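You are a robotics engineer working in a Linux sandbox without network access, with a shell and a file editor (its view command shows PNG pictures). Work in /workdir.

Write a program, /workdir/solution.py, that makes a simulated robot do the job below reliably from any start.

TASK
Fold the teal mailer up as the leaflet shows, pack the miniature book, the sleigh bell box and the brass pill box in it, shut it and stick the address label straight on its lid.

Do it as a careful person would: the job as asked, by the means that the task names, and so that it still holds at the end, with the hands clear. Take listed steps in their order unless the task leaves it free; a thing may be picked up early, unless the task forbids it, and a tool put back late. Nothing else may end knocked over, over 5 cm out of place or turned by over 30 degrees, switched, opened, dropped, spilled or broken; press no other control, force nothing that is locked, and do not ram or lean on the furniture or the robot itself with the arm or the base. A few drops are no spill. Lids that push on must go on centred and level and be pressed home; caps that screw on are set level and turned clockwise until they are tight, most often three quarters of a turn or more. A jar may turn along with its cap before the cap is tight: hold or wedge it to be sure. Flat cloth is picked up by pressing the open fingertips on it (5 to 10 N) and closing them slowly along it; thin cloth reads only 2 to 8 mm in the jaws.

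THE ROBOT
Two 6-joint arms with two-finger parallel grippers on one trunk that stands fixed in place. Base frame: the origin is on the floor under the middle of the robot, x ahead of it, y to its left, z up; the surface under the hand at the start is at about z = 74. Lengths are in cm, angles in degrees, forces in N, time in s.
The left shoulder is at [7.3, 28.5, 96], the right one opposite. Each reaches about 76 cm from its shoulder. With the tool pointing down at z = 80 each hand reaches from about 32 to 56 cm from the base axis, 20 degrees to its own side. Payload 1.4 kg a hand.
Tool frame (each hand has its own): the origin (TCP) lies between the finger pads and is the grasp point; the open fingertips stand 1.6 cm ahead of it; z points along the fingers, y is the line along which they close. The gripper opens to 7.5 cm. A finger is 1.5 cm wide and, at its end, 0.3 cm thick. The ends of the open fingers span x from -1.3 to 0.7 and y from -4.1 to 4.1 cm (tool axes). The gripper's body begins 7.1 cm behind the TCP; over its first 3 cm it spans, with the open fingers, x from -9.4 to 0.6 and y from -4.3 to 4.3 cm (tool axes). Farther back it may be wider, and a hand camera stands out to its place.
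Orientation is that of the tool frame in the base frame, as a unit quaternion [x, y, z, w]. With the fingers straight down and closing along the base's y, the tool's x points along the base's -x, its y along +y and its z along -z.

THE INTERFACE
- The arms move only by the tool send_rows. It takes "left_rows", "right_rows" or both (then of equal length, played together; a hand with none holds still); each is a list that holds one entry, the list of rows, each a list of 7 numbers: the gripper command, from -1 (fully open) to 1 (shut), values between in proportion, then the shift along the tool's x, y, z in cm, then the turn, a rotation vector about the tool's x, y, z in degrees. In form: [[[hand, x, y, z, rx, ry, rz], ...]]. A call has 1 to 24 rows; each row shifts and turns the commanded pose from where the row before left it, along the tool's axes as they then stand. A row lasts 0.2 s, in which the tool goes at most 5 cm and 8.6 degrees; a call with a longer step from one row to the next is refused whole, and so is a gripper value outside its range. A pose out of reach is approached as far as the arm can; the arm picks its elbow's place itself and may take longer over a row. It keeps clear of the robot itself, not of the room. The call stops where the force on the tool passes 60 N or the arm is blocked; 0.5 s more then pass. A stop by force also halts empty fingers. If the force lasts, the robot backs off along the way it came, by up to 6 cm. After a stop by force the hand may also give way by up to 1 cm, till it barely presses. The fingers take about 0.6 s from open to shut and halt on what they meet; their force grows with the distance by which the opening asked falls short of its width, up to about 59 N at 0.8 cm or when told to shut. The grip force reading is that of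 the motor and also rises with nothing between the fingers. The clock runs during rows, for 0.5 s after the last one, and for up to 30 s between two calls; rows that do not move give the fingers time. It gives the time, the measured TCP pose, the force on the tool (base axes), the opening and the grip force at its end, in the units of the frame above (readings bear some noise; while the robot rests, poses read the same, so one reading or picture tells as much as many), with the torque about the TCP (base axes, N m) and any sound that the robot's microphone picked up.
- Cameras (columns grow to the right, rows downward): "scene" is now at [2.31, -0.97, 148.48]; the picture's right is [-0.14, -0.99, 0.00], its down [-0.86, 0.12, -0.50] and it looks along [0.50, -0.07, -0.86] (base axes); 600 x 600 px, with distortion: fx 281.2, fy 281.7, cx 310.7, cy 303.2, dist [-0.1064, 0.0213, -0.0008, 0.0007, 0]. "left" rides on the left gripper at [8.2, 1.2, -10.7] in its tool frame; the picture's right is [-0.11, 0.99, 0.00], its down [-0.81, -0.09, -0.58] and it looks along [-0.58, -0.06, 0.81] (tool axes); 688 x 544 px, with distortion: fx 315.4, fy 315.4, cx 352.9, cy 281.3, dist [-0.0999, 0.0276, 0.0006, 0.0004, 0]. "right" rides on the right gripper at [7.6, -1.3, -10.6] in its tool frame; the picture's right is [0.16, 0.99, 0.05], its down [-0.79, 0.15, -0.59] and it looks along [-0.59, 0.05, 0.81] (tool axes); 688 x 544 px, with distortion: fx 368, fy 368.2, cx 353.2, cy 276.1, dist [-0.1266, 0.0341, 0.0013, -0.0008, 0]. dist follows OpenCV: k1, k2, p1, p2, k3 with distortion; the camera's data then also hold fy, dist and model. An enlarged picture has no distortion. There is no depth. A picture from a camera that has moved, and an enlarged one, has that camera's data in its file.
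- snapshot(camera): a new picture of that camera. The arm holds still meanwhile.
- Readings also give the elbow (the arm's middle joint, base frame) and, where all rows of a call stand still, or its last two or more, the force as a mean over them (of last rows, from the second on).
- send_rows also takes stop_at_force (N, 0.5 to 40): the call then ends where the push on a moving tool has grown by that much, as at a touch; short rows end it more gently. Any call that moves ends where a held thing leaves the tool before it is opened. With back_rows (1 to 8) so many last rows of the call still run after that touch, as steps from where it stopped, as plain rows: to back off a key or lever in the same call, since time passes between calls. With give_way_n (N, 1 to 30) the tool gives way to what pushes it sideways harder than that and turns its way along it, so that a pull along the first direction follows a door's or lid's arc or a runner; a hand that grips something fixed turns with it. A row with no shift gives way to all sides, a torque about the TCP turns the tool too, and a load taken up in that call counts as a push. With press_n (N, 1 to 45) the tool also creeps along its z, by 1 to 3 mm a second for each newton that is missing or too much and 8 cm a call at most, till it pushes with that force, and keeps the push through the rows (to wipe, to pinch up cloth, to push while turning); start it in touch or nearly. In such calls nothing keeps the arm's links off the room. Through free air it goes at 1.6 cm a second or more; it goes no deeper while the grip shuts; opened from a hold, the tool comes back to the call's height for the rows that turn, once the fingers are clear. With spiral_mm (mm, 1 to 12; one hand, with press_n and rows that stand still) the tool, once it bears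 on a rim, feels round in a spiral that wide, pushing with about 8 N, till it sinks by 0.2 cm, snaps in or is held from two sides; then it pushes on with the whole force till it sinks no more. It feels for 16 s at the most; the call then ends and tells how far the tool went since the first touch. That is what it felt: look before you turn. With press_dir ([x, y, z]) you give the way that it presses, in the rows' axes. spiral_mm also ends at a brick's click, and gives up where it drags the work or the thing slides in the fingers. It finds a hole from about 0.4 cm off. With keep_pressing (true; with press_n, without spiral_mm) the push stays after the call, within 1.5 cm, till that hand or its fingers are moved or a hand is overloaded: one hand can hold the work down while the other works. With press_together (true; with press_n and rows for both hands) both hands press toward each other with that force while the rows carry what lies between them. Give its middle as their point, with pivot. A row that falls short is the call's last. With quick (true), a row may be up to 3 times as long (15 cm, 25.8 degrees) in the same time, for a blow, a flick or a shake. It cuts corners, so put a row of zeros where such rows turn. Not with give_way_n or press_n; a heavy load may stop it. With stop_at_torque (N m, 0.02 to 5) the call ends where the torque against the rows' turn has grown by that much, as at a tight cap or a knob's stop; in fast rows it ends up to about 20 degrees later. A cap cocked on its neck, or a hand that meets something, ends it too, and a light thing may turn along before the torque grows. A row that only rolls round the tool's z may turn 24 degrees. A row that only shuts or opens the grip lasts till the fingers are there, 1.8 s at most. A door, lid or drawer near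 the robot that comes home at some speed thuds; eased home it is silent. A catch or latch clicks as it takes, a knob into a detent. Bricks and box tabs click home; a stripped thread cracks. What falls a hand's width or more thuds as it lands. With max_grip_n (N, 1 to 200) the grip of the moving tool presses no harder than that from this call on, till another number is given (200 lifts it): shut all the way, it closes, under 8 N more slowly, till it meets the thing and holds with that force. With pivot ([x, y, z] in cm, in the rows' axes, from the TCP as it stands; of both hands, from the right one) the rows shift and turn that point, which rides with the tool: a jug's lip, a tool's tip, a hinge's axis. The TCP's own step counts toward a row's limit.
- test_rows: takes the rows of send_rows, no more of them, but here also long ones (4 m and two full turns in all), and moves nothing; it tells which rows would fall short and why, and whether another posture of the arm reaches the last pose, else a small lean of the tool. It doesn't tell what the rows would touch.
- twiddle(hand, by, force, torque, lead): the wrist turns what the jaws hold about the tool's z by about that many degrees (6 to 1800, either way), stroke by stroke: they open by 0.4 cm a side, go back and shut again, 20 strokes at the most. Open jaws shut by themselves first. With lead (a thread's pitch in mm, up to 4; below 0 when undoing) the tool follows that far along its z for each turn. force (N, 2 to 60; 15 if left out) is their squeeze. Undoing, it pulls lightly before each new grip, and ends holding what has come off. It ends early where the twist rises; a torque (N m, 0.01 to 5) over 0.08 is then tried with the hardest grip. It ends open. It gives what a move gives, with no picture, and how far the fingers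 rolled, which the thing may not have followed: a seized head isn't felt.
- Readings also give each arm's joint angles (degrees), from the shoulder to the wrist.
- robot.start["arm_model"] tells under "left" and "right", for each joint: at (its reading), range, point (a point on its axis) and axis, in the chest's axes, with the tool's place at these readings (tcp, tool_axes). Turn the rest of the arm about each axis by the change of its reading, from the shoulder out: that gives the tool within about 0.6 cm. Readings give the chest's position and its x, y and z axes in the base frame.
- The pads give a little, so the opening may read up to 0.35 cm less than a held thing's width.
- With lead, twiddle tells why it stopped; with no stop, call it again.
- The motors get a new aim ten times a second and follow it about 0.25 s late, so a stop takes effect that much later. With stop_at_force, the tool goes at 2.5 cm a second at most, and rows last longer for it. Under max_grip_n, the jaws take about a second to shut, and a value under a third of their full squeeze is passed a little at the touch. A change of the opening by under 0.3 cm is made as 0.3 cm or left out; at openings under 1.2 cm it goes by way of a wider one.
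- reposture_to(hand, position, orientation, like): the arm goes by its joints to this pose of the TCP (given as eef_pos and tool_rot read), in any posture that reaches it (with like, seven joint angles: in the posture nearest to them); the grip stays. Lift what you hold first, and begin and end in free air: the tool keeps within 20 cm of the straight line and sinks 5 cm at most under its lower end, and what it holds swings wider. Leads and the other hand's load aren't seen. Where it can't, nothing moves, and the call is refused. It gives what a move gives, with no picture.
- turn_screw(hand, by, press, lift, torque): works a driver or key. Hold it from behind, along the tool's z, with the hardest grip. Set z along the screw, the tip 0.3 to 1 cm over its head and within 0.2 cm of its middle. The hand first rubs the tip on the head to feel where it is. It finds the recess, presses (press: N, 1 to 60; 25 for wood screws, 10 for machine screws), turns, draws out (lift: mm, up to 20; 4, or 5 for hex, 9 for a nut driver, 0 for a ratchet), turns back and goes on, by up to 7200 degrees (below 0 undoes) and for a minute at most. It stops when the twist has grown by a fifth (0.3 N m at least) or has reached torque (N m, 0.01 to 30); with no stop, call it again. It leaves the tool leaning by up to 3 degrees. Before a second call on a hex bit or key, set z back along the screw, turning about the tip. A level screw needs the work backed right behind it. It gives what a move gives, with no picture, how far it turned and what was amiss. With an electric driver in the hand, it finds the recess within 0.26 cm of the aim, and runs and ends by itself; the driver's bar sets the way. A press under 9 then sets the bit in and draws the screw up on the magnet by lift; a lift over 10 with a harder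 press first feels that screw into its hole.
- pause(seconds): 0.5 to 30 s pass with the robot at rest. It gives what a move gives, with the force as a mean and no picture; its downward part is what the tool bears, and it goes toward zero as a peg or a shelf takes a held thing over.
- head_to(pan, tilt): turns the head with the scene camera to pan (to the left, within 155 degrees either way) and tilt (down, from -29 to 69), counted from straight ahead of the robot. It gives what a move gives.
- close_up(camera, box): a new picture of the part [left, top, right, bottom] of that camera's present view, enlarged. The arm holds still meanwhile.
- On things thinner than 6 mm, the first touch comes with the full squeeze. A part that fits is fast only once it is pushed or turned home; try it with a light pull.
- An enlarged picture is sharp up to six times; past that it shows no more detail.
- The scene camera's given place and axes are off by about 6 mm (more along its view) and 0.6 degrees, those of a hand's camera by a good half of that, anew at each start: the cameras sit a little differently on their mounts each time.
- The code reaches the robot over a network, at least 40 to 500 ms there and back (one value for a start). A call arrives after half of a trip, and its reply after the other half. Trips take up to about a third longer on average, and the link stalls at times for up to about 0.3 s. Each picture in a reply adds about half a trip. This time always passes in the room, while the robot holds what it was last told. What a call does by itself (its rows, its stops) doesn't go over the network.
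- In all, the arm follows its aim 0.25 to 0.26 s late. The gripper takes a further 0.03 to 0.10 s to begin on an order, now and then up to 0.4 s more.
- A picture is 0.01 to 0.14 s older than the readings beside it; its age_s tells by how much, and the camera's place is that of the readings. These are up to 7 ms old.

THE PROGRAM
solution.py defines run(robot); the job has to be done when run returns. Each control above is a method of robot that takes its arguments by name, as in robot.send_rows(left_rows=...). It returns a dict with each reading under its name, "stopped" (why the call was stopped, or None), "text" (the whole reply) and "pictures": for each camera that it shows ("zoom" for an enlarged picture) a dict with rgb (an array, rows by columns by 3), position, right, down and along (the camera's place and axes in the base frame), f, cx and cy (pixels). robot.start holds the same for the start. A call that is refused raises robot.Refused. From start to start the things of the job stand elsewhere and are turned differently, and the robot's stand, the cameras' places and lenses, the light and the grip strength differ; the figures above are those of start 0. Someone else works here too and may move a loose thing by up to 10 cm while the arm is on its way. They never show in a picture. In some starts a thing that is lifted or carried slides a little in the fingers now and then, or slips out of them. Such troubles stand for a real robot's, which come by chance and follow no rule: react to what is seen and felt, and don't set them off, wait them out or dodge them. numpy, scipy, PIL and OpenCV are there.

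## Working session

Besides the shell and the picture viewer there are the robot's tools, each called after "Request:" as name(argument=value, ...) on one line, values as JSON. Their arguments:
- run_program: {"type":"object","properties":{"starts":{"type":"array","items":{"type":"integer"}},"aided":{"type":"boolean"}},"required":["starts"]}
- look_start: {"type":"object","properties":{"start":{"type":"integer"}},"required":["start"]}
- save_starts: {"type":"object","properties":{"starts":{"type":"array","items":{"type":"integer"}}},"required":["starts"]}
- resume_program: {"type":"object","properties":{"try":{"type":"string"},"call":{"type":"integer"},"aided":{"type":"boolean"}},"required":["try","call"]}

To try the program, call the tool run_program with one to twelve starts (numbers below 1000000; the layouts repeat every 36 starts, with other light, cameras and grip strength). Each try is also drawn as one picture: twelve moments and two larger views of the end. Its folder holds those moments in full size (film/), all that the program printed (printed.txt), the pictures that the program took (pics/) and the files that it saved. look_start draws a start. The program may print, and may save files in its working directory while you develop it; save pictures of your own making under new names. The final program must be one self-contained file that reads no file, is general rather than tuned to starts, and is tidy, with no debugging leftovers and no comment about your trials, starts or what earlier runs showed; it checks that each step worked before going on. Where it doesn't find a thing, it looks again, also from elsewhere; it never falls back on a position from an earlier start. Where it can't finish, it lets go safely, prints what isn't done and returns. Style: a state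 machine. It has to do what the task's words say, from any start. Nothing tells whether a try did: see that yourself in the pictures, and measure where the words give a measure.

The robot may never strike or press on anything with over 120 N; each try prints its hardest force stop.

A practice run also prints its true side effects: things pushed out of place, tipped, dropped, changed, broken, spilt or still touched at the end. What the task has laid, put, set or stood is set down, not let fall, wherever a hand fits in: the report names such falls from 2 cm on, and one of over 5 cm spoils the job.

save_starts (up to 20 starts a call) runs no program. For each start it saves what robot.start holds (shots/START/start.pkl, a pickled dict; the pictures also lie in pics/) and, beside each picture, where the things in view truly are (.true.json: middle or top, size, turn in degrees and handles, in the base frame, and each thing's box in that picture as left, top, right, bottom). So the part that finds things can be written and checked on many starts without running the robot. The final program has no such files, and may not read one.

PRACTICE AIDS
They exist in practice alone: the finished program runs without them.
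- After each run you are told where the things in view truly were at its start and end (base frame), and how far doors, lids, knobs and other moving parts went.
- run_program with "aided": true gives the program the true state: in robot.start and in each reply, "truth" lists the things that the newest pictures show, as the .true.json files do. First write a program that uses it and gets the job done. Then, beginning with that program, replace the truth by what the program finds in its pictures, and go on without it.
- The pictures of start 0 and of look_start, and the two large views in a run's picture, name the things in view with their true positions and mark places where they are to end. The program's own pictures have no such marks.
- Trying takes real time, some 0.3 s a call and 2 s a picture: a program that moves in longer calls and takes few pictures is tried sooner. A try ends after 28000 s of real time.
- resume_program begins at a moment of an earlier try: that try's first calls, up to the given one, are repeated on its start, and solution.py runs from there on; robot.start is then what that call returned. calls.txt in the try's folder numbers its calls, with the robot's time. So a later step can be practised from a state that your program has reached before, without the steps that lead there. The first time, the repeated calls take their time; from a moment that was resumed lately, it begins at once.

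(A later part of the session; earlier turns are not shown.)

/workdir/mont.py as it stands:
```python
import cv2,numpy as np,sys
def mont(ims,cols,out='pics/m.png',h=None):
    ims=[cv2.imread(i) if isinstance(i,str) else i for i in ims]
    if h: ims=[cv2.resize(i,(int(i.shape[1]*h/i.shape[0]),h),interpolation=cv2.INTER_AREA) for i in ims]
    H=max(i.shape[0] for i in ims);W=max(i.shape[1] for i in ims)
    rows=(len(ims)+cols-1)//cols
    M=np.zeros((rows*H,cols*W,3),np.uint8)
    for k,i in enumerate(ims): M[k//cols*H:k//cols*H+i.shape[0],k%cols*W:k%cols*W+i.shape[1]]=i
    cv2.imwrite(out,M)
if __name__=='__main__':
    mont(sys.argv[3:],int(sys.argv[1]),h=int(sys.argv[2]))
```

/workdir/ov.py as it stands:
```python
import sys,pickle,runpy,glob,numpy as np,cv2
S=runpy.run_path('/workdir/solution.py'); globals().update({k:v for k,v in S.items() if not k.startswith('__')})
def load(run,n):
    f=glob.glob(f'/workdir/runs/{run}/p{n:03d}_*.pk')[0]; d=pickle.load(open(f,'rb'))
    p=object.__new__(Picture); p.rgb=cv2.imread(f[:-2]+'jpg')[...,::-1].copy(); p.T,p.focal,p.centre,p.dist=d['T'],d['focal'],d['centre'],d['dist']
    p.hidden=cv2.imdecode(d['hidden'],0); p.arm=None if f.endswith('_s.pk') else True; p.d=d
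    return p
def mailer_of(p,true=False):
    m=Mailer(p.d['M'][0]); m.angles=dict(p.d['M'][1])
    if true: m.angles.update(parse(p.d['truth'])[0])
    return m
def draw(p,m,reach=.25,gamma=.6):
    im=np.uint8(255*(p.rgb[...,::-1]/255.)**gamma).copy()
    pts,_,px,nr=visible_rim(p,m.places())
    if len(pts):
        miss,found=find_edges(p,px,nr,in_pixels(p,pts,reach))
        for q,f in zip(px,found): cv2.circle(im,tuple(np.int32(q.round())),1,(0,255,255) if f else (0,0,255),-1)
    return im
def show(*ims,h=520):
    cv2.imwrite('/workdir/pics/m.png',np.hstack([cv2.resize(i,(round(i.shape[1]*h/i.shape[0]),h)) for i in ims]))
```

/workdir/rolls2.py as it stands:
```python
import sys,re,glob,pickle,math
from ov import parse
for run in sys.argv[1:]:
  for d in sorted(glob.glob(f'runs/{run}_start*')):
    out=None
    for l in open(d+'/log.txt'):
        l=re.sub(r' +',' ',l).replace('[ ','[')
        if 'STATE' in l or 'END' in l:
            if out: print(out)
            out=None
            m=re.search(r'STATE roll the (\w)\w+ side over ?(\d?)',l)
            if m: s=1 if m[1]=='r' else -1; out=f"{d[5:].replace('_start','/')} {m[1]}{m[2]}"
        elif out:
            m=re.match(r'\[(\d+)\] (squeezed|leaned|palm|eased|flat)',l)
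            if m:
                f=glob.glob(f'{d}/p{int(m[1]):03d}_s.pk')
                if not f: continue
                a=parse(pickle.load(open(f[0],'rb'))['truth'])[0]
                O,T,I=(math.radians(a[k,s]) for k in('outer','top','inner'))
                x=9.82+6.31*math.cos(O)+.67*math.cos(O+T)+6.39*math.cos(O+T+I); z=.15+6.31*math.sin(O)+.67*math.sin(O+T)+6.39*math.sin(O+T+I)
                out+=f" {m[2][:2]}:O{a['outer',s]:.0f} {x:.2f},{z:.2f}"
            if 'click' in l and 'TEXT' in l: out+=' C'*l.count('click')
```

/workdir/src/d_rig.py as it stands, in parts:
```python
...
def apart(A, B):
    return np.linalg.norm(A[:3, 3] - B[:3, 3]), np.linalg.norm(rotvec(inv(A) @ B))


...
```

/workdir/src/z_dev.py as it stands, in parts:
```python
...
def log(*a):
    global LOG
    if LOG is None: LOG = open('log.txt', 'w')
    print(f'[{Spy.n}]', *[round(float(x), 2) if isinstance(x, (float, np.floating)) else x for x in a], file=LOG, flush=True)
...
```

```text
Trouble trying to turn the box to the label: the mailer is lost from sight
Trouble trying to turn the box to the label: the mailer is lost from sight
Trouble trying to turn the box to the label: the mailer is lost from sight
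Not done: turn the box to the label

start 32: the program ran to its end; ended at 1316 s after 716 calls; force stops 0; side effects: none; picture: runs/117_start32/film.png
truly, at the start (base frame, cm): teal mailer middle [32.7, 4.3, 73.6], turned -97.0 degrees; miniature book middle [31.9, -44.0, 74.8], turned -122.0 degrees; teal mailer inside top [33.1, 4.3, 73.7], turned -97.0 degrees; sleigh bell box middle [38.0, -32.9, 75.0], turned -40.0 degrees; brass pill box middle [33.6, -37.3, 74.8], turned -95.0 degrees; address label middle [34.0, 35.4, 80.9], turned -96.0 degrees; teal mailer front wall middle [23.7, 5.5, 73.6], turned to 0.0 degrees (shut 90.0, open 0.0); teal mailer right front ear middle [22.3, -6.6, 73.6], turned to -0.0 degrees (shut 90.0, open 0.0); teal mailer right outer wall middle [31.0, -8.6, 73.6], turned to -0.0 degrees (shut 90.0, open 0.0); teal mailer left front ear middle [25.3, 17.5, 73.6], turned to -0.0 degrees (shut 90.0, open 0.0); teal mailer back wall middle [41.7, 3.2, 73.6], turned to -0.0 degrees (shut 90.0, open 0.0); teal mailer left outer wall middle [34.3, 17.2, 73.6], turned to -0.0 degrees (shut 90.0, open 0.0); teal mailer right wall top middle [30.6, -12.0, 73.6], turned to 0.0 degrees (shut 90.0, open 0.0); teal mailer right back ear middle [40.0, -8.8, 73.6], turned to 0.0 degrees (shut 90.0, open 0.0); teal mailer left wall top middle [34.7, 20.7, 73.6], turned to 0.0 degrees (shut 90.0, open 0.0); teal mailer left back ear middle [43.0, 15.2, 73.6], turned to 0.0 degrees (shut 90.0, open 0.0)
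truly, at the end (base frame, cm): teal mailer middle [44.5, 8.1, 73.6], turned -89.0 degrees; address label middle [44.1, 8.5, 79.8], turned -89.0 degrees; label feeder middle [37.7, 35.0, 77.2], turned -96.0 degrees; order tray middle [34.8, -38.7, 74.0], turned -28.0 degrees; mailing carton right flap middle [51.1, 32.4, 82.7], turned to 5.0 degrees (shut -90.0, open 60.0); mailing carton front flap middle [58.6, 40.0, 83.2], turned to 6.0 degrees (shut -90.0, open 60.0); teal mailer left wall top middle [44.3, 17.6, 79.9], turned to 91.2 degrees (shut 90.0, open 0.0); teal mailer left front ear middle [41.0, 17.5, 76.6], turned to 89.9 degrees (shut 90.0, open 0.0); teal mailer left outer wall middle [44.3, 17.9, 76.7], turned to 89.6 degrees (shut 90.0, open 0.0); mailing carton back flap middle [60.3, 27.2, 83.2], turned to 3.1 degrees (shut -90.0, open 60.0); teal mailer left inner wall middle [44.3, 17.2, 76.7], turned to 88.1 degrees (shut 90.0, open 0.0); teal mailer left lid wing middle [44.4, 16.6, 77.3], turned to 93.8 degrees (shut 90.0, open 0.0); mailing carton middle [59.5, 33.5, 76.5], turned -172.0 degrees
truly, parts that move: teal mailer front wall turns from 90 (shut) to 0 (open) degrees: 0 at the start, 0 to 135.5 on the way, 89.6 at the end; teal mailer right front ear turns from 90 (shut) to 0 (open) degrees: -0 at the start, -2.2 to 171.1 on the way, 90 at the end; teal mailer right outer wall turns from 90 (shut) to 0 (open) degrees: -0 at the start, -0.3 to 90.8 on the way, 89.6 at the end; teal mailer left front ear turns from 90 (shut) to 0 (open) degrees: -0 at the start, -2.2 to 168.5 on the way, 89.9 at the end; teal mailer back wall turns from 90 (shut) to 0 (open) degrees: -0 at the start, -0 to 91.2 on the way, 90.8 at the end; teal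 mailer left outer wall turns from 90 (shut) to 0 (open) degrees: -0 at the start, -1.5 to 90.4 on the way, 89.6 at the end; teal mailer right wall top turns from 90 (shut) to 0 (open) degrees: 0 at the start, -0.1 to 92.7 on the way, 91.6 at the end; teal mailer right back ear turns from 90 (shut) to 0 (open) degrees: 0 at the start, -0.8 to 150.6 on the way, 89.5 at the end
Trouble trying to roll the right side over: the front and back walls do not stand upright

start 33: the program ran to its end; ended at 824 s after 423 calls; force stops 0; side effects: none; picture: runs/117_start33/film.png
truly, at the start (base frame, cm): teal mailer middle [37.6, -5.7, 74.5], turned -124.0 degrees; miniature book middle [31.3, -48.6, 75.8], turned -178.0 degrees; teal mailer inside top [37.9, -6.0, 74.7], turned -124.0 degrees; sleigh bell box middle [31.9, -33.2, 76.0], turned 90.0 degrees; brass pill box middle [31.8, -40.6, 75.9], turned -5.0 degrees; address label middle [40.1, 33.0, 81.9], turned -78.0 degrees; teal mailer front wall middle [30.1, -0.7, 74.5], turned to 0.0 degrees (shut 90.0, open 0.0); teal mailer right front ear middle [23.4, -10.8, 74.5], turned to -0.0 degrees (shut 90.0, open 0.0); order tray middle [32.7, -40.6, 75.0], turned -1.0 degrees; teal mailer right inner wall middle [26.5, -22.3, 74.5], turned to 0.0 degrees (shut 90.0, open 0.0); teal mailer left front ear middle [36.9, 9.3, 74.5], turned to -0.0 degrees (shut 90.0, open 0.0); teal mailer right outer wall middle [30.4, -16.5, 74.5], turned to -0.0 degrees (shut 90.0, open 0.0); teal mailer right wall top middle [28.4, -19.4, 74.5], turned to 0.0 degrees (shut 90.0, open 0.0); teal mailer right back ear middle [38.3, -20.8, 74.5], turned to 0.0 degrees (shut 90.0, open 0.0); teal mailer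 left outer wall middle [44.8, 5.1, 74.5], turned to -0.0 degrees (shut 90.0, open 0.0); teal mailer back wall middle [45.1, -10.8, 74.5], turned to -0.0 degrees (shut 90.0, open 0.0)
truly, at the end (base frame, cm): teal mailer middle [37.8, -2.9, 74.5], turned -108.0 degrees; miniature book middle [31.3, -48.6, 75.8], turned -178.0 degrees; teal mailer inside top [38.2, -3.0, 74.7], turned -108.0 degrees; sleigh bell box middle [31.9, -33.2, 76.0], turned 90.0 degrees; brass pill box middle [31.8, -40.6, 75.9], turned -5.0 degrees; address label middle [40.1, 33.0, 81.9], turned -78.0 degrees; order tray middle [32.7, -40.6, 75.0], turned -1.0 degrees; label feeder middle [43.7, 33.8, 78.1], turned -78.0 degrees; teal mailer right lid wing middle [42.4, -16.1, 86.4], turned to -0.0 degrees (shut 90.0, open 0.0); teal mailer right wall top middle [33.5, -16.0, 79.8], turned to 46.8 degrees (shut 90.0, open 0.0); teal mailer right inner wall middle [34.4, -13.2, 81.1], turned to 63.9 degrees (shut 90.0, open 0.0); teal mailer right outer wall middle [34.1, -14.2, 77.0], turned to 50.7 degrees (shut 90.0, open 0.0); teal mailer right back ear middle [38.5, -13.2, 78.0], turned to 88.3 degrees (shut 90.0, open 0.0); teal mailer right front ear middle [31.2, -10.8, 77.9], turned to 89.4 degrees (shut 90.0, open 0.0); teal mailer left inner wall middle [44.0, 16.0, 74.7], turned to 0.4 degrees (shut 90.0, open 0.0)
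truly, parts that move: teal mailer front wall turns from 90 (shut) to 0 (open) degrees: 0 at the start, 0 to 135.4 on the way, 80.7 at the end; teal mailer right front ear turns from 90 (shut) to 0 (open) degrees: -0 at the start, -2 to 163.9 on the way, 89.4 at the end; teal mailer right inner wall turns from 90 (shut) to 0 (open) degrees: 0 at the start, 0 to 111 on the way, 63.9 at the end; teal mailer left front ear turns from 90 (shut) to 0 (open) degrees: -0 at the start, -2 to 170.1 on the way, 80.5 at the end; teal mailer right outer wall turns from 90 (shut) to 0 (open) degrees: -0 at the start, -0.8 to 90.6 on the way, 50.7 at the end; teal mailer right wall top turns from 90 (shut) to 0 (open) degrees: 0 at the start, 0 to 88.2 on the way, 46.8 at the end; teal mailer right back ear turns from 90 (shut) to 0 (open) degrees: 0 at the start, -1.3 to 155.7 on the way, 88.3 at the end; teal mailer left outer wall turns from 90 (shut) to 0 (open) degrees: -0 at the start, -2.5 to 9.1 on the way, 0.7 at the end
Trouble trying to roll the right side over: a move was cut short (out of reach)
Trouble trying to roll the right side over: the front and back walls do not stand upright
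Trouble trying to roll the right side over: the front and back walls do not stand upright
Not done: roll the right side over

start 27: the program ran to its end; ended at 1341 s after 677 calls; force stops 0; side effects: none; picture: runs/117_start27/film.png
truly, at the start (base frame, cm): teal mailer middle [35.8, -9.4, 74.4], turned -91.0 degrees; miniature book middle [45.4, -41.2, 75.7], turned -55.0 degrees; teal mailer inside top [36.2, -9.4, 74.6], turned -91.0 degrees; sleigh bell box middle [30.8, -45.9, 75.9], turned -61.0 degrees; brass pill box middle [36.7, -43.6, 75.8], turned -68.0 degrees; address label middle [43.4, 26.1, 81.8], turned -50.0 degrees; teal mailer left front ear middle [27.2, 2.9, 74.4], turned to -0.0 degrees (shut 90.0, open 0.0); teal mailer front wall middle [26.8, -9.2, 74.4], turned to 0.0 degrees (shut 90.0, open 0.0); teal mailer left outer wall middle [36.1, 3.6, 74.4], turned to -0.0 degrees (shut 90.0, open 0.0); teal mailer left wall top middle [36.2, 7.0, 74.4], turned to 0.0 degrees (shut 90.0, open 0.0); teal mailer left inner wall middle [36.3, 10.5, 74.4], turned to 0.0 degrees (shut 90.0, open 0.0); teal mailer right inner wall middle [35.4, -29.3, 74.4], turned to 0.0 degrees (shut 90.0, open 0.0); teal mailer right wall top middle [35.4, -25.9, 74.4], turned to 0.0 degrees (shut 90.0, open 0.0); teal mailer left back ear middle [45.0, 2.5, 74.4], turned to 0.0 degrees (shut 90.0, open 0.0); teal mailer right outer wall middle [35.5, -22.4, 74.4], turned to -0.0 degrees (shut 90.0, open 0.0); teal mailer right front ear middle [26.6, -21.3, 74.4], turned to -0.0 degrees (shut 90.0, open 0.0)
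truly, at the end (base frame, cm): teal mailer middle [41.9, 6.0, 74.4], turned -89.0 degrees; address label middle [41.9, 6.1, 80.7], turned -89.0 degrees; order tray middle [39.7, -43.8, 74.9], turned -63.0 degrees; label feeder middle [46.2, 28.5, 78.0], turned -50.0 degrees; teal mailer left wall top middle [41.8, 15.5, 80.7], turned to 92.8 degrees (shut 90.0, open 0.0); teal mailer left front ear middle [38.5, 15.4, 77.5], turned to 89.8 degrees (shut 90.0, open 0.0); teal mailer left outer wall middle [41.8, 15.8, 77.6], turned to 89.6 degrees (shut 90.0, open 0.0); teal mailer left inner wall middle [41.8, 15.1, 77.6], turned to 86.6 degrees (shut 90.0, open 0.0); teal mailer left lid wing middle [41.9, 14.5, 78.2], turned to 95.2 degrees (shut 90.0, open 0.0)
truly, parts that move: teal mailer left front ear turns from 90 (shut) to 0 (open) degrees: -0 at the start, -1.6 to 158.6 on the way, 89.8 at the end; teal mailer front wall turns from 90 (shut) to 0 (open) degrees: 0 at the start, 0 to 135.1 on the way, 89.4 at the end; teal mailer left outer wall turns from 90 (shut) to 0 (open) degrees: -0 at the start, -2.6 to 90.5 on the way, 89.6 at the end; teal mailer left wall top turns from 90 (shut) to 0 (open) degrees: 0 at the start, 0 to 99.4 on the way, 92.8 at the end; teal mailer left inner wall turns from 90 (shut) to 0 (open) degrees: 0 at the start, 0 to 109 on the way, 86.6 at the end; teal mailer right inner wall turns from 90 (shut) to 0 (open) degrees: 0 at the start, 0 to 110.6 on the way, 89.2 at the end; teal mailer right wall top turns from 90 (shut) to 0 (open) degrees: 0 at the start, 0 to 98.7 on the way, 90.1 at the end; teal mailer left back ear turns from 90 (shut) to 0 (open) degrees: 0 at the start, -3.1 to 161.3 on the way, 89.5 at the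 end

start 20: the program ran to its end; ended at 983 s after 436 calls; force stops 0; side effects: none; picture: runs/117_start20/film.png
truly, at the start (base frame, cm): teal mailer middle [45.1, -0.3, 74.3], turned -69.0 degrees; miniature book middle [41.9, -32.5, 75.7], turned -178.0 degrees; teal mailer inside top [45.5, -0.2, 74.5], turned -69.0 degrees; sleigh bell box middle [57.2, -36.9, 75.9], turned 88.0 degrees; brass pill box middle [49.4, -32.5, 75.6], turned 61.0 degrees; address label middle [35.0, 37.6, 81.7], turned -113.0 degrees; label feeder middle [38.4, 36.1, 77.9], turned -113.0 degrees; teal mailer left inner wall middle [38.2, 18.3, 74.3], turned to 0.0 degrees (shut 90.0, open 0.0); mailing carton front flap middle [57.8, 27.6, 83.9], turned to 6.0 degrees (shut -90.0, open 60.0); mailing carton left flap middle [61.1, 37.9, 83.5], turned to 7.0 degrees (shut -90.0, open 60.0); teal mailer left wall top middle [39.4, 15.1, 74.3], turned to 0.0 degrees (shut 90.0, open 0.0); teal mailer left outer wall middle [40.6, 11.8, 74.3], turned to -0.0 degrees (shut 90.0, open 0.0); order tray middle [49.2, -34.7, 74.8], turned -92.0 degrees; teal mailer left front ear middle [32.5, 7.9, 74.3], turned to -0.0 degrees (shut 90.0, open 0.0); teal mailer left back ear middle [49.2, 14.1, 74.3], turned to 0.0 degrees (shut 90.0, open 0.0); mailing carton middle [63.9, 29.8, 77.3], turned -71.0 degrees
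truly, at the end (base frame, cm): teal mailer middle [39.7, -10.7, 74.3], turned -93.0 degrees; miniature book middle [41.9, -32.5, 75.7], turned -178.0 degrees; teal mailer inside top [40.1, -10.7, 74.5], turned -93.0 degrees; sleigh bell box middle [57.2, -36.9, 75.9], turned 88.0 degrees; brass pill box middle [49.4, -32.5, 75.6], turned 61.0 degrees; address label middle [35.0, 37.6, 81.7], turned -113.0 degrees; label feeder middle [38.4, 36.1, 77.9], turned -113.0 degrees; teal mailer right lid wing middle [45.1, -22.1, 86.4], turned to 3.8 degrees (shut 90.0, open 0.0); mailing carton left flap middle [61.2, 37.9, 83.5], turned to 7.0 degrees (shut -90.0, open 60.0); teal mailer right wall top middle [39.2, -20.2, 80.6], turned to 91.0 degrees (shut 90.0, open 0.0); order tray middle [49.2, -34.7, 74.8], turned -92.0 degrees; mailing carton front flap middle [58.0, 27.6, 83.9], turned to 3.5 degrees (shut -90.0, open 60.0); teal mailer right front ear middle [36.0, -20.1, 77.3], turned to 89.5 degrees (shut 90.0, open 0.0); teal mailer right outer wall middle [39.1, -20.6, 77.5], turned to 89.6 degrees (shut 90.0, open 0.0); teal mailer right inner wall middle [39.2, -19.8, 77.5], turned to 88.3 degrees (shut 90.0, open 0.0); teal mailer right back ear middle [42.5, -20.4, 77.4], turned to 89.5 degrees (shut 90.0, open 0.0)
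truly, parts that move: teal mailer left inner wall turns from 90 (shut) to 0 (open) degrees: 0 at the start, 0 to 1.1 on the way, 0.3 at the end; mailing carton front flap turns from -90 (shut) to 60 (open) degrees: 6 at the start, 3.5 to 6 on the way, 3.5 at the end; mailing carton left flap turns from -90 (shut) to 60 (open) degrees: 7 at the start, 7 to 7 on the way, 7 at the end; teal mailer left wall top turns from 90 (shut) to 0 (open) degrees: 0 at the start, -0.1 to 0.6 on the way, 0.4 at the end; teal mailer left outer wall turns from 90 (shut) to 0 (open) degrees: -0 at the start, -1.6 to 3.5 on the way, 0.2 at the end; teal mailer left front ear turns from 90 (shut) to 0 (open) degrees: -0 at the start, -2.1 to 165.3 on the way, 97.5 at the end; teal mailer left back ear turns from 90 (shut) to 0 (open) degrees: 0 at the start, -2.7 to 155.8 on the way, 91.8 at the end; teal mailer back wall turns from 90 (shut) to 0 (open) degrees: -0 at the start, -0.2 to 88.4 on the way, 88.4 at the end
Not done: bend the left side up

start 34: the program ran to its end; ended at 1059 s after 497 calls; force stops 0; side effects: none; picture: runs/117_start34/film.png
truly, at the start (base frame, cm): teal mailer middle [33.9, -9.7, 74.3], turned -120.0 degrees; miniature book middle [25.3, -53.0, 75.5], turned -149.0 degrees; teal mailer inside top [34.2, -9.9, 74.5], turned -120.0 degrees; sleigh bell box middle [36.9, -45.5, 75.8], turned 108.0 degrees; brass pill box middle [30.9, -48.1, 75.6], turned -131.0 degrees; address label middle [35.8, 23.8, 81.7], turned -127.0 degrees; teal mailer front wall middle [26.0, -5.2, 74.3], turned to 0.0 degrees (shut 90.0, open 0.0); teal mailer right inner wall middle [24.1, -27.0, 74.3], turned to 0.0 degrees (shut 90.0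, open 0.0); teal mailer right wall top middle [25.8, -24.0, 74.3], turned to 0.0 degrees (shut 90.0, open 0.0); teal mailer left front ear middle [32.1, 5.3, 74.3], turned to -0.0 degrees (shut 90.0, open 0.0); teal mailer right outer wall middle [27.5, -21.0, 74.3], turned to -0.0 degrees (shut 90.0, open 0.0); teal mailer right back ear middle [35.7, -24.6, 74.3], turned to 0.0 degrees (shut 90.0, open 0.0); teal mailer left outer wall middle [40.3, 1.6, 74.3], turned to -0.0 degrees (shut 90.0, open 0.0); teal mailer right front ear middle [20.2, -15.8, 74.3], turned to -0.0 degrees (shut 90.0, open 0.0); teal mailer left wall top middle [42.0, 4.7, 74.3], turned to 0.0 degrees (shut 90.0, open 0.0); teal mailer right lid wing middle [44.1, -28.2, 74.3], turned to 0.0 degrees (shut 90.0, open 0.0)
truly, at the end (base frame, cm): teal mailer middle [40.6, -12.0, 74.3], turned -89.0 degrees; miniature book middle [25.3, -53.0, 75.5], turned -149.0 degrees; teal mailer inside top [41.0, -12.0, 74.5], turned -89.0 degrees; sleigh bell box middle [36.9, -45.5, 75.8], turned 108.0 degrees; brass pill box middle [30.9, -48.1, 75.6], turned -131.0 degrees; address label middle [35.8, 23.8, 81.7], turned -127.0 degrees; order tray middle [30.6, -50.2, 74.8], turned -51.0 degrees; teal mailer right lid wing middle [46.9, -23.0, 86.4], turned to 2.5 degrees (shut 90.0, open 0.0); teal mailer right wall top middle [40.7, -21.5, 80.6], turned to 91.8 degrees (shut 90.0, open 0.0); label feeder middle [38.8, 21.6, 77.9], turned -127.0 degrees; teal mailer right front ear middle [37.5, -21.6, 77.3], turned to 89.5 degrees (shut 90.0, open 0.0); teal mailer right outer wall middle [40.7, -21.9, 77.5], turned to 89.6 degrees (shut 90.0, open 0.0); teal mailer right inner wall middle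 [40.7, -21.2, 77.5], turned to 87.6 degrees (shut 90.0, open 0.0); teal mailer right back ear middle [44.0, -21.5, 77.4], turned to 89.5 degrees (shut 90.0, open 0.0); teal mailer tuck flap middle [47.2, -11.9, 94.9], turned to 0.8 degrees (shut 90.0, open 0.0); yellow t-shirt middle [58.1, -66.3, 77.7], its own corners (two of the hem, then the upper outer ends) [[59.2, -58.5, 74.7], [58.5, -65.7, 74.7], [47.4, -69.2, 74.7], [66.7, -62.5, 74.7]], the middle of its top edge [54.2, -74.1, 75.1], 20% lying open
truly, parts that move: teal mailer front wall turns from 90 (shut) to 0 (open) degrees: 0 at the start, 0 to 135.1 on the way, 91.2 at the end; teal mailer right inner wall turns from 90 (shut) to 0 (open) degrees: 0 at the start, 0 to 110.3 on the way, 87.6 at the end; teal mailer right wall top turns from 90 (shut) to 0 (open) degrees: 0 at the start, 0 to 92.7 on the way, 91.8 at the end; teal mailer left front ear turns from 90 (shut) to 0 (open) degrees: -0 at the start, -1.7 to 154 on the way, 80.5 at the end; teal mailer right outer wall turns from 90 (shut) to 0 (open) degrees: -0 at the start, -0.6 to 91.4 on the way, 89.6 at the end; teal mailer right back ear turns from 90 (shut) to 0 (open) degrees: 0 at the start, -4 to 157.6 on the way, 89.5 at the end; teal mailer left outer wall turns from 90 (shut) to 0 (open) degrees: -0 at the start, -5.8 to 3.6 on the way, 0.7 at the end; teal mailer right front ear turns from 90 (shut) to 0 (open) degrees: -0 at the start, -1.7 to 168.5 on the way, 89.5 at the end
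Trouble trying to roll the right side over: a move was cut short (out of reach)
Trouble trying to roll the right side over: the left hand cannot reach along its path (joints [ -31.   36.  119.   -9.   37. -130.])
Not done: roll the right side over

start 1: the program ran to its end; ended at 1093 s after 494 calls; force stops 0; side effects: mailer left was changed; picture: runs/117_start1/film.png
truly, at the start (base frame, cm): teal mailer middle [34.4, -1.8, 73.3], turned -120.0 degrees; miniature book middle [23.1, -35.8, 74.7], turned 149.0 degrees; teal mailer inside top [34.7, -2.0, 73.5], turned -120.0 degrees; sleigh bell box middle [33.0, -47.7, 74.8], turned 46.0 degrees; brass pill box middle [25.4, -43.9, 74.6], turned 100.0 degrees; address label middle [47.0, 32.3, 80.7], turned -102.0 degrees; label feeder middle [50.6, 31.5, 76.9], turned -102.0 degrees; order tray middle [27.2, -41.9, 73.8], turned 51.0 degrees; teal mailer right back ear middle [36.0, -16.8, 73.3], turned to 0.0 degrees (shut 90.0, open 0.0); teal mailer right lid wing middle [44.3, -20.5, 73.3], turned to 0.0 degrees (shut 90.0, open 0.0); teal mailer right inner wall middle [24.3, -19.0, 73.3], turned to 0.0 degrees (shut 90.0, open 0.0); teal mailer right wall top middle [26.1, -16.0, 73.3], turned to 0.0 degrees (shut 90.0, open 0.0); teal mailer right outer wall middle [27.8, -13.0, 73.3], turned to -0.0 degrees (shut 90.0, open 0.0); mailing carton back flap middle [63.3, 22.2, 82.9], turned to 4.0 degrees (shut -90.0, open 60.0); teal mailer left inner wall middle [44.5, 15.4, 73.3], turned to 0.0 degrees (shut 90.0, open 0.0); teal mailer lid middle [49.9, -10.9, 73.3], turned to -0.0 degrees (shut 90.0, open 0.0)
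truly, at the end (base frame, cm): teal mailer middle [41.0, -11.4, 73.3], turned -91.0 degrees; miniature book middle [23.1, -35.8, 74.7], turned 149.0 degrees; teal mailer inside top [41.4, -11.4, 73.5], turned -91.0 degrees; sleigh bell box middle [33.0, -47.7, 74.8], turned 46.0 degrees; brass pill box middle [25.4, -43.9, 74.6], turned 100.0 degrees; address label middle [47.0, 32.3, 80.7], turned -102.0 degrees; order tray middle [27.2, -41.9, 73.8], turned 51.0 degrees; label feeder middle [50.6, 31.5, 76.9], turned -102.0 degrees; teal mailer right lid wing middle [46.8, -22.5, 85.4], turned to 5.2 degrees (shut 90.0, open 0.0); teal mailer right wall top middle [40.8, -20.9, 79.6], turned to 90.1 degrees (shut 90.0, open 0.0); teal mailer right front ear middle [37.6, -20.8, 76.3], turned to 89.5 degrees (shut 90.0, open 0.0); teal mailer right outer wall middle [40.8, -21.2, 76.5], turned to 89.6 degrees (shut 90.0, open 0.0); teal mailer right inner wall middle [40.8, -20.5, 76.5], turned to 89.2 degrees (shut 90.0, open 0.0); teal mailer right back ear middle [44.2, -20.9, 76.4], turned to 89.5 degrees (shut 90.0, open 0.0); teal mailer tuck flap middle [47.4, -11.5, 93.9], turned to 0.4 degrees (shut 90.0, open 0.0); teal mailer lid middle [47.2, -11.5, 85.4], turned to -0.3 degrees (shut 90.0, open 0.0)
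truly, parts that move: teal mailer right back ear turns from 90 (shut) to 0 (open) degrees: 0 at the start, -3.5 to 159.1 on the way, 89.5 at the end; teal mailer right lid wing turns from 90 (shut) to 0 (open) degrees: 0 at the start, -8.1 to 45.1 on the way, 5.2 at the end; teal mailer right inner wall turns from 90 (shut) to 0 (open) degrees: 0 at the start, 0 to 117.6 on the way, 89.2 at the end; teal mailer right wall top turns from 90 (shut) to 0 (open) degrees: 0 at the start, 0 to 90.2 on the way, 90.1 at the end; teal mailer right outer wall turns from 90 (shut) to 0 (open) degrees: -0 at the start, -1.3 to 91.3 on the way, 89.6 at the end; mailing carton back flap turns from -90 (shut) to 60 (open) degrees: 4 at the start, 4 to 4 on the way, 4 at the end; teal mailer left inner wall turns from 90 (shut) to 0 (open) degrees: 0 at the start, 0 to 3.9 on the way, 0.4 at the end; teal mailer lid turns from 90 (shut) to 0 (open) degrees: -0 at the start, -0.7 to 4.1 on the way, -0.3 at the end
Not done: bend the left side up
```

```bash
cd /workdir; ./ly 117_start14 355 440 170 | grep -v "\] shut\|pin before\|sight\|miss" | head -40; python3 rolls2.py 117 | cut -c1-250
```

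```text
[356] pressed 26 -0.1 back=85 @39.3,10.1,-89 | [-7.8 -0.2 5.2] [0.5 0.7 -25.9] 2.98
[359] tipshift [0.1 -0.1 0.34] [0. 0. 0.]
[359] LOOK [39.1 10.2] -88.9 front=86 back=86 493/593 back:11/40 @39.3,10.1,-89
[364] rolling Or=85 Ir=8 Wr=4 @39.3,10.1,-89 | [8.4 -0.3 5.8] [-0.4 -0.9 -1.9] 3.45
[366] 135 Ir=28 Wr=4 @39.3,10.1,-89 | [7.9 -0.1 5. ] [-1. 0.2 -4.2] 3.11
[368] low Ir=62 @39.3,10.1,-89 | [8. -0.2 0.7] [1. -0.7 -0.3] 3.72
[370] squeezed Tr=75 @39.3,10.1,-89 tilt1 | [8.7 -0.3 1. ] [2. 0.2 0.2] 1.84
[372] squeezed Tr=71 Ir=109 @39.3,10.1,-89 | [9.2 -0.4 0.8] [1.3 -0.2 0.6] 0.87
[374] TEXT ['stopped in row 14 (right hand): the held thing left the tool; the commanded pose is now the measured one']
[375] leaned 0.88 Tr=69 Ir=110 @39.3,10.1,-89 | [9. 3.1 1.7] [-0.2 0.3 -1. ] 1.02
[377] palm [9.7 -3.8 6.9] Tr=70 Ir=110 @39.3,10.2,-89 | [9.7 2.7 1.1] [1. 10.9 -30.1] 0.83
[378] TEXT ['heard: click, click']
[379] leaned 0.95 Tr=80 Ir=100 @39.3,9.9,-89 | [9.3 3.2 1.8] [0.1 0.2 -0.3] 0.94
[381] palm [9.8 -3.8 6.6] @39.3,9.9,-89 | [10. 2.9 1. ] [0.7 9.4 -29. ] 0.95
[386] clicks 2
[387] STATE set the left ears again 
[388] LOOK [39. 9.9] -88.7 FEl=94 BEl=92 425/521 @39.3,9.9,-89
[389] STATE make room for the left side 
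[401] STATE bend the left side up 
[402] LOOK [39.8 3.2] -90.0 Ol=-2 Tl=3 Il=3 406/485 @40.1,3.2,-90
[410] under @39.6,2.9,-90 tilt4 | [-19.1 2.4 8.6] [-0.6 -1.6 -27.9] 0.0
[413] bent @39.4,2.1,-91 | [-10.4 1.9 21.9] [35. 30.9 -52.5] 0.0
[418] LOOK [39.2 2.1] -90.5 Ol=-2 Tl=3 Il=2 405/487 @39.4,2.1,-91
[419] STATE set the left ears again 
[420] LOOK [39.2 2.1] -90.5 FEl=94 BEl=92 402/487 @39.4,2.1,-91
[421] STATE make room for the left side 
[423] STATE bend the left side up 1
[424] LOOK [39.2 2.1] -90.5 Ol=-2 Tl=3 Il=2 405/487 @39.4,2.1,-91
[432] under @39.0,2.0,-91 tilt4 | [-19.2 2.5 9. ] [1.3 0. -29.4] 0.0
[435] bent @38.7,1.2,-91 | [-10.4 2. 22.3] [36.9 32.1 -53.3] 0.0
[440] LOOK [38.6 1.4] -91.1 Ol=-2 Tl=3 Il=3 404/485 @38.8,1.4,-91
117/1 r sq:O90 9.19,0.38 le:O90 9.21,0.31 pa:O90 9.21,0.20 C C le:O90 9.19,0.08 pa:O90 9.20,0.07
117/12 r sq:O90 9.19,0.30 le:O90 9.06,0.31 C C pa:O90 9.20,0.17
117/14 r sq:O90 8.13,0.34 sq:O90 9.21,0.29 le:O90 9.06,0.31 pa:O90 9.20,0.29 C C le:O90 9.19,0.19 pa:O90 9.21,0.06
117/20 r sq:O90 9.20,0.29 le:O90 9.20,0.30 pa:O90 9.20,0.29 le:O90 9.19,0.31 pa:O90 9.03,0.31 le:O90 9.20,0.25 C C pa:O90 9.19,0.16
117/26 r sq:O70 5.18,5.89 sq:O0 10.12,3.18
117/27 r sq:O90 9.19,0.31 le:O90 9.19,0.31 pa:O90 9.20,0.19 C C le:O90 9.19,0.07 pa:O90 9.19,0.07
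117/27 l sq:O90 9.20,0.29 C C le:O90 9.18,0.17 pa:O90 9.20,0.06
117/28 r sq:O90 9.19,0.26 le:O90 9.21,0.21 C C pa:O90 9.19,0.19
117/28 l C C sq:O90 9.21,0.19 le:O90 9.19,0.18 pa:O90 9.21,0.06
117/32 r
117/32 r1 sq:O90 9.20,0.21 C C le:O90 9.19,0.18 pa:O90 9.19,0.18
117/32 l sq:O90 9.19,0.27 C C le:O90 9.20,0.18 pa:O90 9.19,0.06
117/33 r sq:O90 9.19,0.31 le:O90 9.19,0.31 pa:O90 9.19,0.30 le:O90 9.18,0.31 pa:O90 9.10,0.30 le:O90 9.19,0.31 pa:O90 9.19,0.30 le:O90 9.03,0.31 pa:O90 9.06,0.31 le:O90 9.20,0.31 pa:O90 9.19,0.30
117/33 r1
117/33 r2
117/33 r3
117/34 r sq:O90 9.20,0.30 le:O90 9.19,0.30 C C pa:O90 9.20,0.17
117/34 r1 sq:O90 9.20,0.10 le:O90 9.18,0.12 pa:O90 9.19,0.07 le:O90 9.19,0.07 pa:O90 9.19,0.07 le:O90 9.21,0.07 pa:O90 9.19,0.07 le:O90 9.09,0.08 pa:O90 9.19,0.07 le:O90 9.19,0.07 pa:O90 9.19,0.06
117/34 r2 sq:O90 9.21,0.09 le:O90 9.21,0.11 pa:O90 9.21,0.10 le:O90 9.07,0.08 pa:O90 9.20,0.04 le:O90 9.19,0.05 pa:O90 9.21,0.04 le:O90 9.12,0.05 pa:O90 9.19,0.05 le:O90 9.21,0.05 pa:O90 9.21,0.05
117/34 r3
117/46 r sq:O90 9.18,0.42 le:O90 9.20,0.35 pa:O90 9.20,0.29 le:O90 9.19,0.36 C C pa:O90 9.19,0.07
117/46 l sq:O90 9.20,0.41 le:O90 9.19,0.41 pa:O90 9.20,0.41 le:O90 9.11,0.42 C C pa:O90 9.19,0.17
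117/8 r sq:O90 9.20,0.32 le:O90 9.19,0.29 C C pa:O90 9.21,0.06
117/8 l sq:O90 9.19,0.30 le:O90 9.19,0.31 C C pa:O90 9.19,0.18
```

```bash
cd /workdir && cat > t.py <<'E'
from ov import *
import re
for f in sorted(glob.glob('runs/11[4-7]_start*/log.txt')):
    d=f[:-8]; ns=sorted(int(x[-8:-5]) for x in glob.glob(d+'/p???_s.pk')); st=''
    for l in open(f):
        if 'STATE' in l: st=l.split('STATE')[1].strip()
        m=re.match(r'\[(\d+)\] TEXT.*stopped(.*)',l)
        if m:
            n=int(m[1]); a=max(k for k in ns if k<n); b=min([k for k in ns if k>n] or [a])
            H=[pickle.load(open(f'{d}/p{k:03d}_s.pk','rb'))['hands'][-1][0] for k in (a,b)]
            print(d[5:],n,st[:26],m[2][:48],a,b,np.round(apart(*H),1))
E
python3 t.py; sed -n 374,375p runs/117_start14/calls.txt | cut -c1-200
```

```text
115_start19 331 roll the right side over  in row 9 (right hand): the held thing left the  325 332 [1.6 4.7]
115_start19 397 roll the left side over  in row 9 (left hand): the held thing left the t 387 398 [52.8 36.8]
115_start21 493 pack the book  in row 5 (right hand): the held thing left the  490 499 [0.  0.1]
115_start27 326 roll the right side over  in row 16 (right hand): the force on the tool p 325 333 [ 51.8 105.3]
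116_start18 513 pack the book  in row 8 (right hand): the held thing left the  509 516 [0. 0.]
116_start26 382 roll the right side over  in row 5 (right hand): the force on the tool pa 381 389 [ 45.6 105.3]
116_start26 838 peel the label  in row 6 (left hand): the held thing left the t 833 842 [7.1 2.3]
117_start1 388 roll the right side over  in row 14 (right hand): the held thing left the 387 389 [1.5 4. ]
117_start12 341 roll the right side over  in row 14 (right hand): the held thing left the 340 342 [1.2 3.9]
117_start14 374 roll the right side over  in row 14 (right hand): the held thing left the 372 375 [1.4 4. ]
117_start20 322 roll the right side over  in row 14 (right hand): the held thing left the 320 323 [1.6 3.6]
117_start33 326 roll the right side over  in row 3 (right hand): the held thing left the  325 328 [1.3 3.2]
117_start34 365 roll the right side over  in row 14 (right hand): the held thing left the 364 366 [1.6 3.9]
117_start46 432 roll the left side over  in row 14 (left hand): the held thing left the  430 433 [ 1.2 17.1]
117_start46 438 roll the left side over  in row 4 (left hand): the held thing left the t 437 440 [1.6 1.3]
374 710.9 s send_rows
375 711.1 s close_up
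```

```bash
cd /workdir && F='\] shut\|pin before\|sight\|miss\|tipshift'; ./ly 117_start28 540 625 150 | grep -v "$F" | grep -v "steer" | head -30; ./ly 117_start28 596 625 150 | grep steer | tail -5; python3 mont.py 4 400 $(ls runs/117_start28/p5[7-9]?_s.jpg runs/117_start28/p6[01]?_s.jpg | awk 'NR==1||NR==12||NR==17||NR==18')
```

```text
[545] bent lid=-6 tuck=89 Wl=93 Wr=93 @40.8,-2.9,-92 | [2.9 5.5 18. ] [-0.8 3.6 -0.2] 0.24
[549] LOOK [41.3 -2.6] -91.0 tuck=53 358/518 @40.8,-2.9,-92
[550] STATE lower the lid 
[554] lowered lid=68 tuck=49 Wl=96 Wr=93 @40.8,-2.9,-92 | [-5.9 -2.6 10.1] [-0.4 -1. -2.3] 0.0
[557] LOOK [41.3 -2.6] -91.1 lid=31 360/467 @40.8,-2.9,-92
[558] STATE shut the lid 
[596] teal above 0.11 lid=84 tuck=94 Wl=93 Wr=89 @30.9,48.5,-135 tilt68
[598] STATE turn the box to the label 
[604] STATE turn the box to the label 1
[610] STATE turn the box to the label 2
[616] STATE turn the box to the label 3
[623] END cpu 43.04
```

View /workdir/pics/m.png

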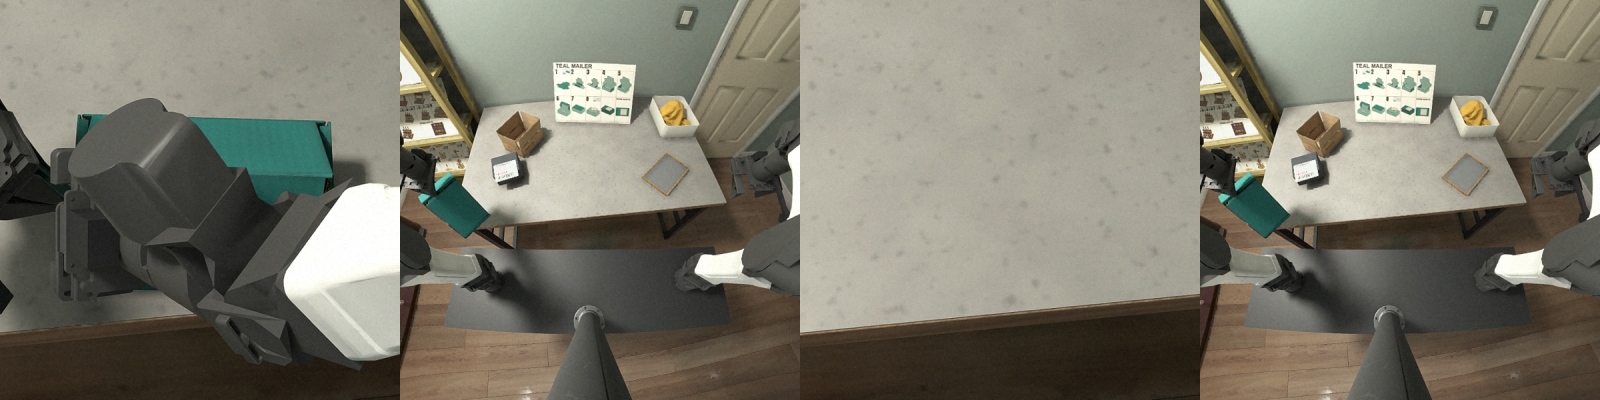

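```bash
cd /workdir; ./ly 117_start28 528 596 150 | grep -v '\] shut\|tipshift' | sed -n '1,9p;14,40p'; grep -h "pinned" runs/11[67]_*/log.txt | sed -E 's/ +/ /g; s/\[ /[/g' | grep -E "\| \[-?(8|9|10)\.[0-9]* -?[0-9.]+ [3-7]\." | sed -E 's/.*\| \[([^]]*)\].*/\1;/' | tr '\n' ' '; python3 mont.py 3 480 runs/117_start28/p549_s.jpg runs/117_start28/p557_s.jpg runs/117_start28/film/10*.png
```

```text
[529] LOOK [41.1 -2.4] -90.7 lid=-1 Wl=94 346/432 lid:6/17 @40.7,-2.8,-91
[530] STATE fold the tuck flap 
[531] LOOK [41.1 -2.4] -90.7 tuck=4 343/432 @40.7,-2.8,-91
[535] sight left 468 395 [-0.03 0.3 0.02] [-0.01 0.06 0.01]
[537] pin before 8 | [-8.9 -1.7 6.5] [-0.9 -0.4 0.1] 0.0
[538] pin before 26.0 | [-9. -1.8 6.3] [-1.4 -0.9 -7.5] 0.0
[539] pinned | [-9.3 -2.4 5.4] [-2.5 -1.1 -23.4] 0.0
[545] bent lid=-6 tuck=89 Wl=93 Wr=93 @40.8,-2.9,-92 | [2.9 5.5 18. ] [-0.8 3.6 -0.2] 0.24
[549] LOOK [41.3 -2.6] -91.0 tuck=53 358/518 @40.8,-2.9,-92
[563] steer [-0.4 -0. -0.2] lid=59 tuck=59 Wl=94 Wr=93 @40.8,-2.9,-92 | [-4.5 -4.7 11.2] [0.1 1.1 -2.1] 5.19
[565] steer [-0.6 -0. -0.3] lid=60 tuck=67 Wl=94 Wr=93 @40.8,-2.9,-92 | [-4.5 -4.7 10.9] [0.3 2.1 -2.3] 4.89
[567] steer [-0.5 -0. -0.3] lid=59 tuck=78 Wl=94 Wr=93 @40.8,-2.9,-92 | [-4.4 -4.4 10.7] [0.1 3.6 -2.6] 4.59
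[569] steer [-0.2 -0. -0.2] lid=59 tuck=91 Wl=94 Wr=93 @40.8,-2.9,-92 | [-4.4 -3.8 10.7] [-0.3 4.9 -2.8] 4.32
[571] steer [0.3 -0.1 0.3] lid=54 tuck=108 Wl=93 Wr=93 @40.8,-2.9,-92 | [-4.4 -2.9 11.1] [-0.8 5.5 -3. ] 4.05
[573] steer [0.5 -0.1 0.5] lid=54 tuck=112 Wl=93 Wr=93 @40.8,-2.9,-92 | [-4.4 -2.8 11. ] [-1. 5. -2.8] 4.05
[575] steer [0.6 -0. 0.8] lid=57 tuck=115 Wl=93 Wr=93 @40.8,-2.9,-92 | [-4.5 -3.1 10.2] [-1.4 4.3 -3. ] 4.05
[577] steer [0.4 0.1 0.7] lid=64 tuck=113 Wl=94 Wr=93 @40.8,-2.9,-92 | [-4.6 -3.7 9. ] [-1.8 4.2 -2.9] 4.05
[579] steer [0.2 0.2 0.4] lid=69 tuck=110 Wl=95 Wr=93 @40.8,-2.9,-92 | [-4.7 -4. 8.2] [-1.6 3. -2.9] 4.05
[581] steer [0.1 0.3 0.5] lid=71 tuck=102 Wl=96 Wr=93 @40.8,-2.9,-92 | [-4.8 -4.7 7.9] [-0.5 0.2 -4.7] 4.05
[583] steer [-0.1 0.2 -0.2] lid=79 tuck=98 Wl=103 Wr=93 @40.8,-2.9,-92 | [-4.7 -5.5 7. ] [0.5 -1.2 -3.1] 4.35
[585] steer [0. 0. 0.1] lid=82 tuck=96 Wl=107 Wr=93 @40.8,-2.9,-92 | [-4.5 -5.9 6.9] [-0.2 -1.1 -4.3] 4.98
[587] steer [0.1 0. 0.9] lid=85 tuck=94 Wl=112 Wr=93 @40.8,-2.9,-92 | [-4.5 -6. 6.7] [-2.7 0.1 -10.3] 4.98
[596] teal above 0.11 lid=84 tuck=94 Wl=93 Wr=89 @30.9,48.5,-135 tilt68
-9.4 -2.6 5.5; 9.6 -2.6 5.8; -9.4 -2.7 5.5; -9.7 -2.8 5.2; 9.6 -2.1 5.3; -9.6 -2.7 5.1; -9.5 -2. 5.8; 9.7 -2.8 4.8; -9.6 -2.2 5.8; -9.7 -2.8 5.2; 9.7 -2.5 5.3; -9.6 -2.7 5.2; -9.6 -2.8 5.5; 9.6 -2.9 5.4; -9.7 -2.8 5.5; -9.4 -2.8 5.2; 10. -2.6 5.6; -9.5 -3. 5.2; -9.4 -2.3 5.5; 9.4 -2.3 5.3; -9.4 -2.4 5.5; -9.8 -2.4 5.3; 9.3 -2.6 5.6; -9.6 -2.4 5.2; -9.6 -2.6 5.5; 9.1 -2.6 5.5; -9.6 -2.6 5.5; -9.8 -2.4 5.2; 9.3 -2.5 5.5; -9.6 -2.4 5.2; -9.4 -2.6 5.4; 9.7 -2.7 5.5; -9.3 -2.4 5.4; -9.4 -2.6 5.3; 9.3 -2.2 5.4; -9.5 -2.5 5.3; -9.3 -2.5 5.2; 9.4 -2.5 5.5; -9.3 -2.5 5.3; 
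```

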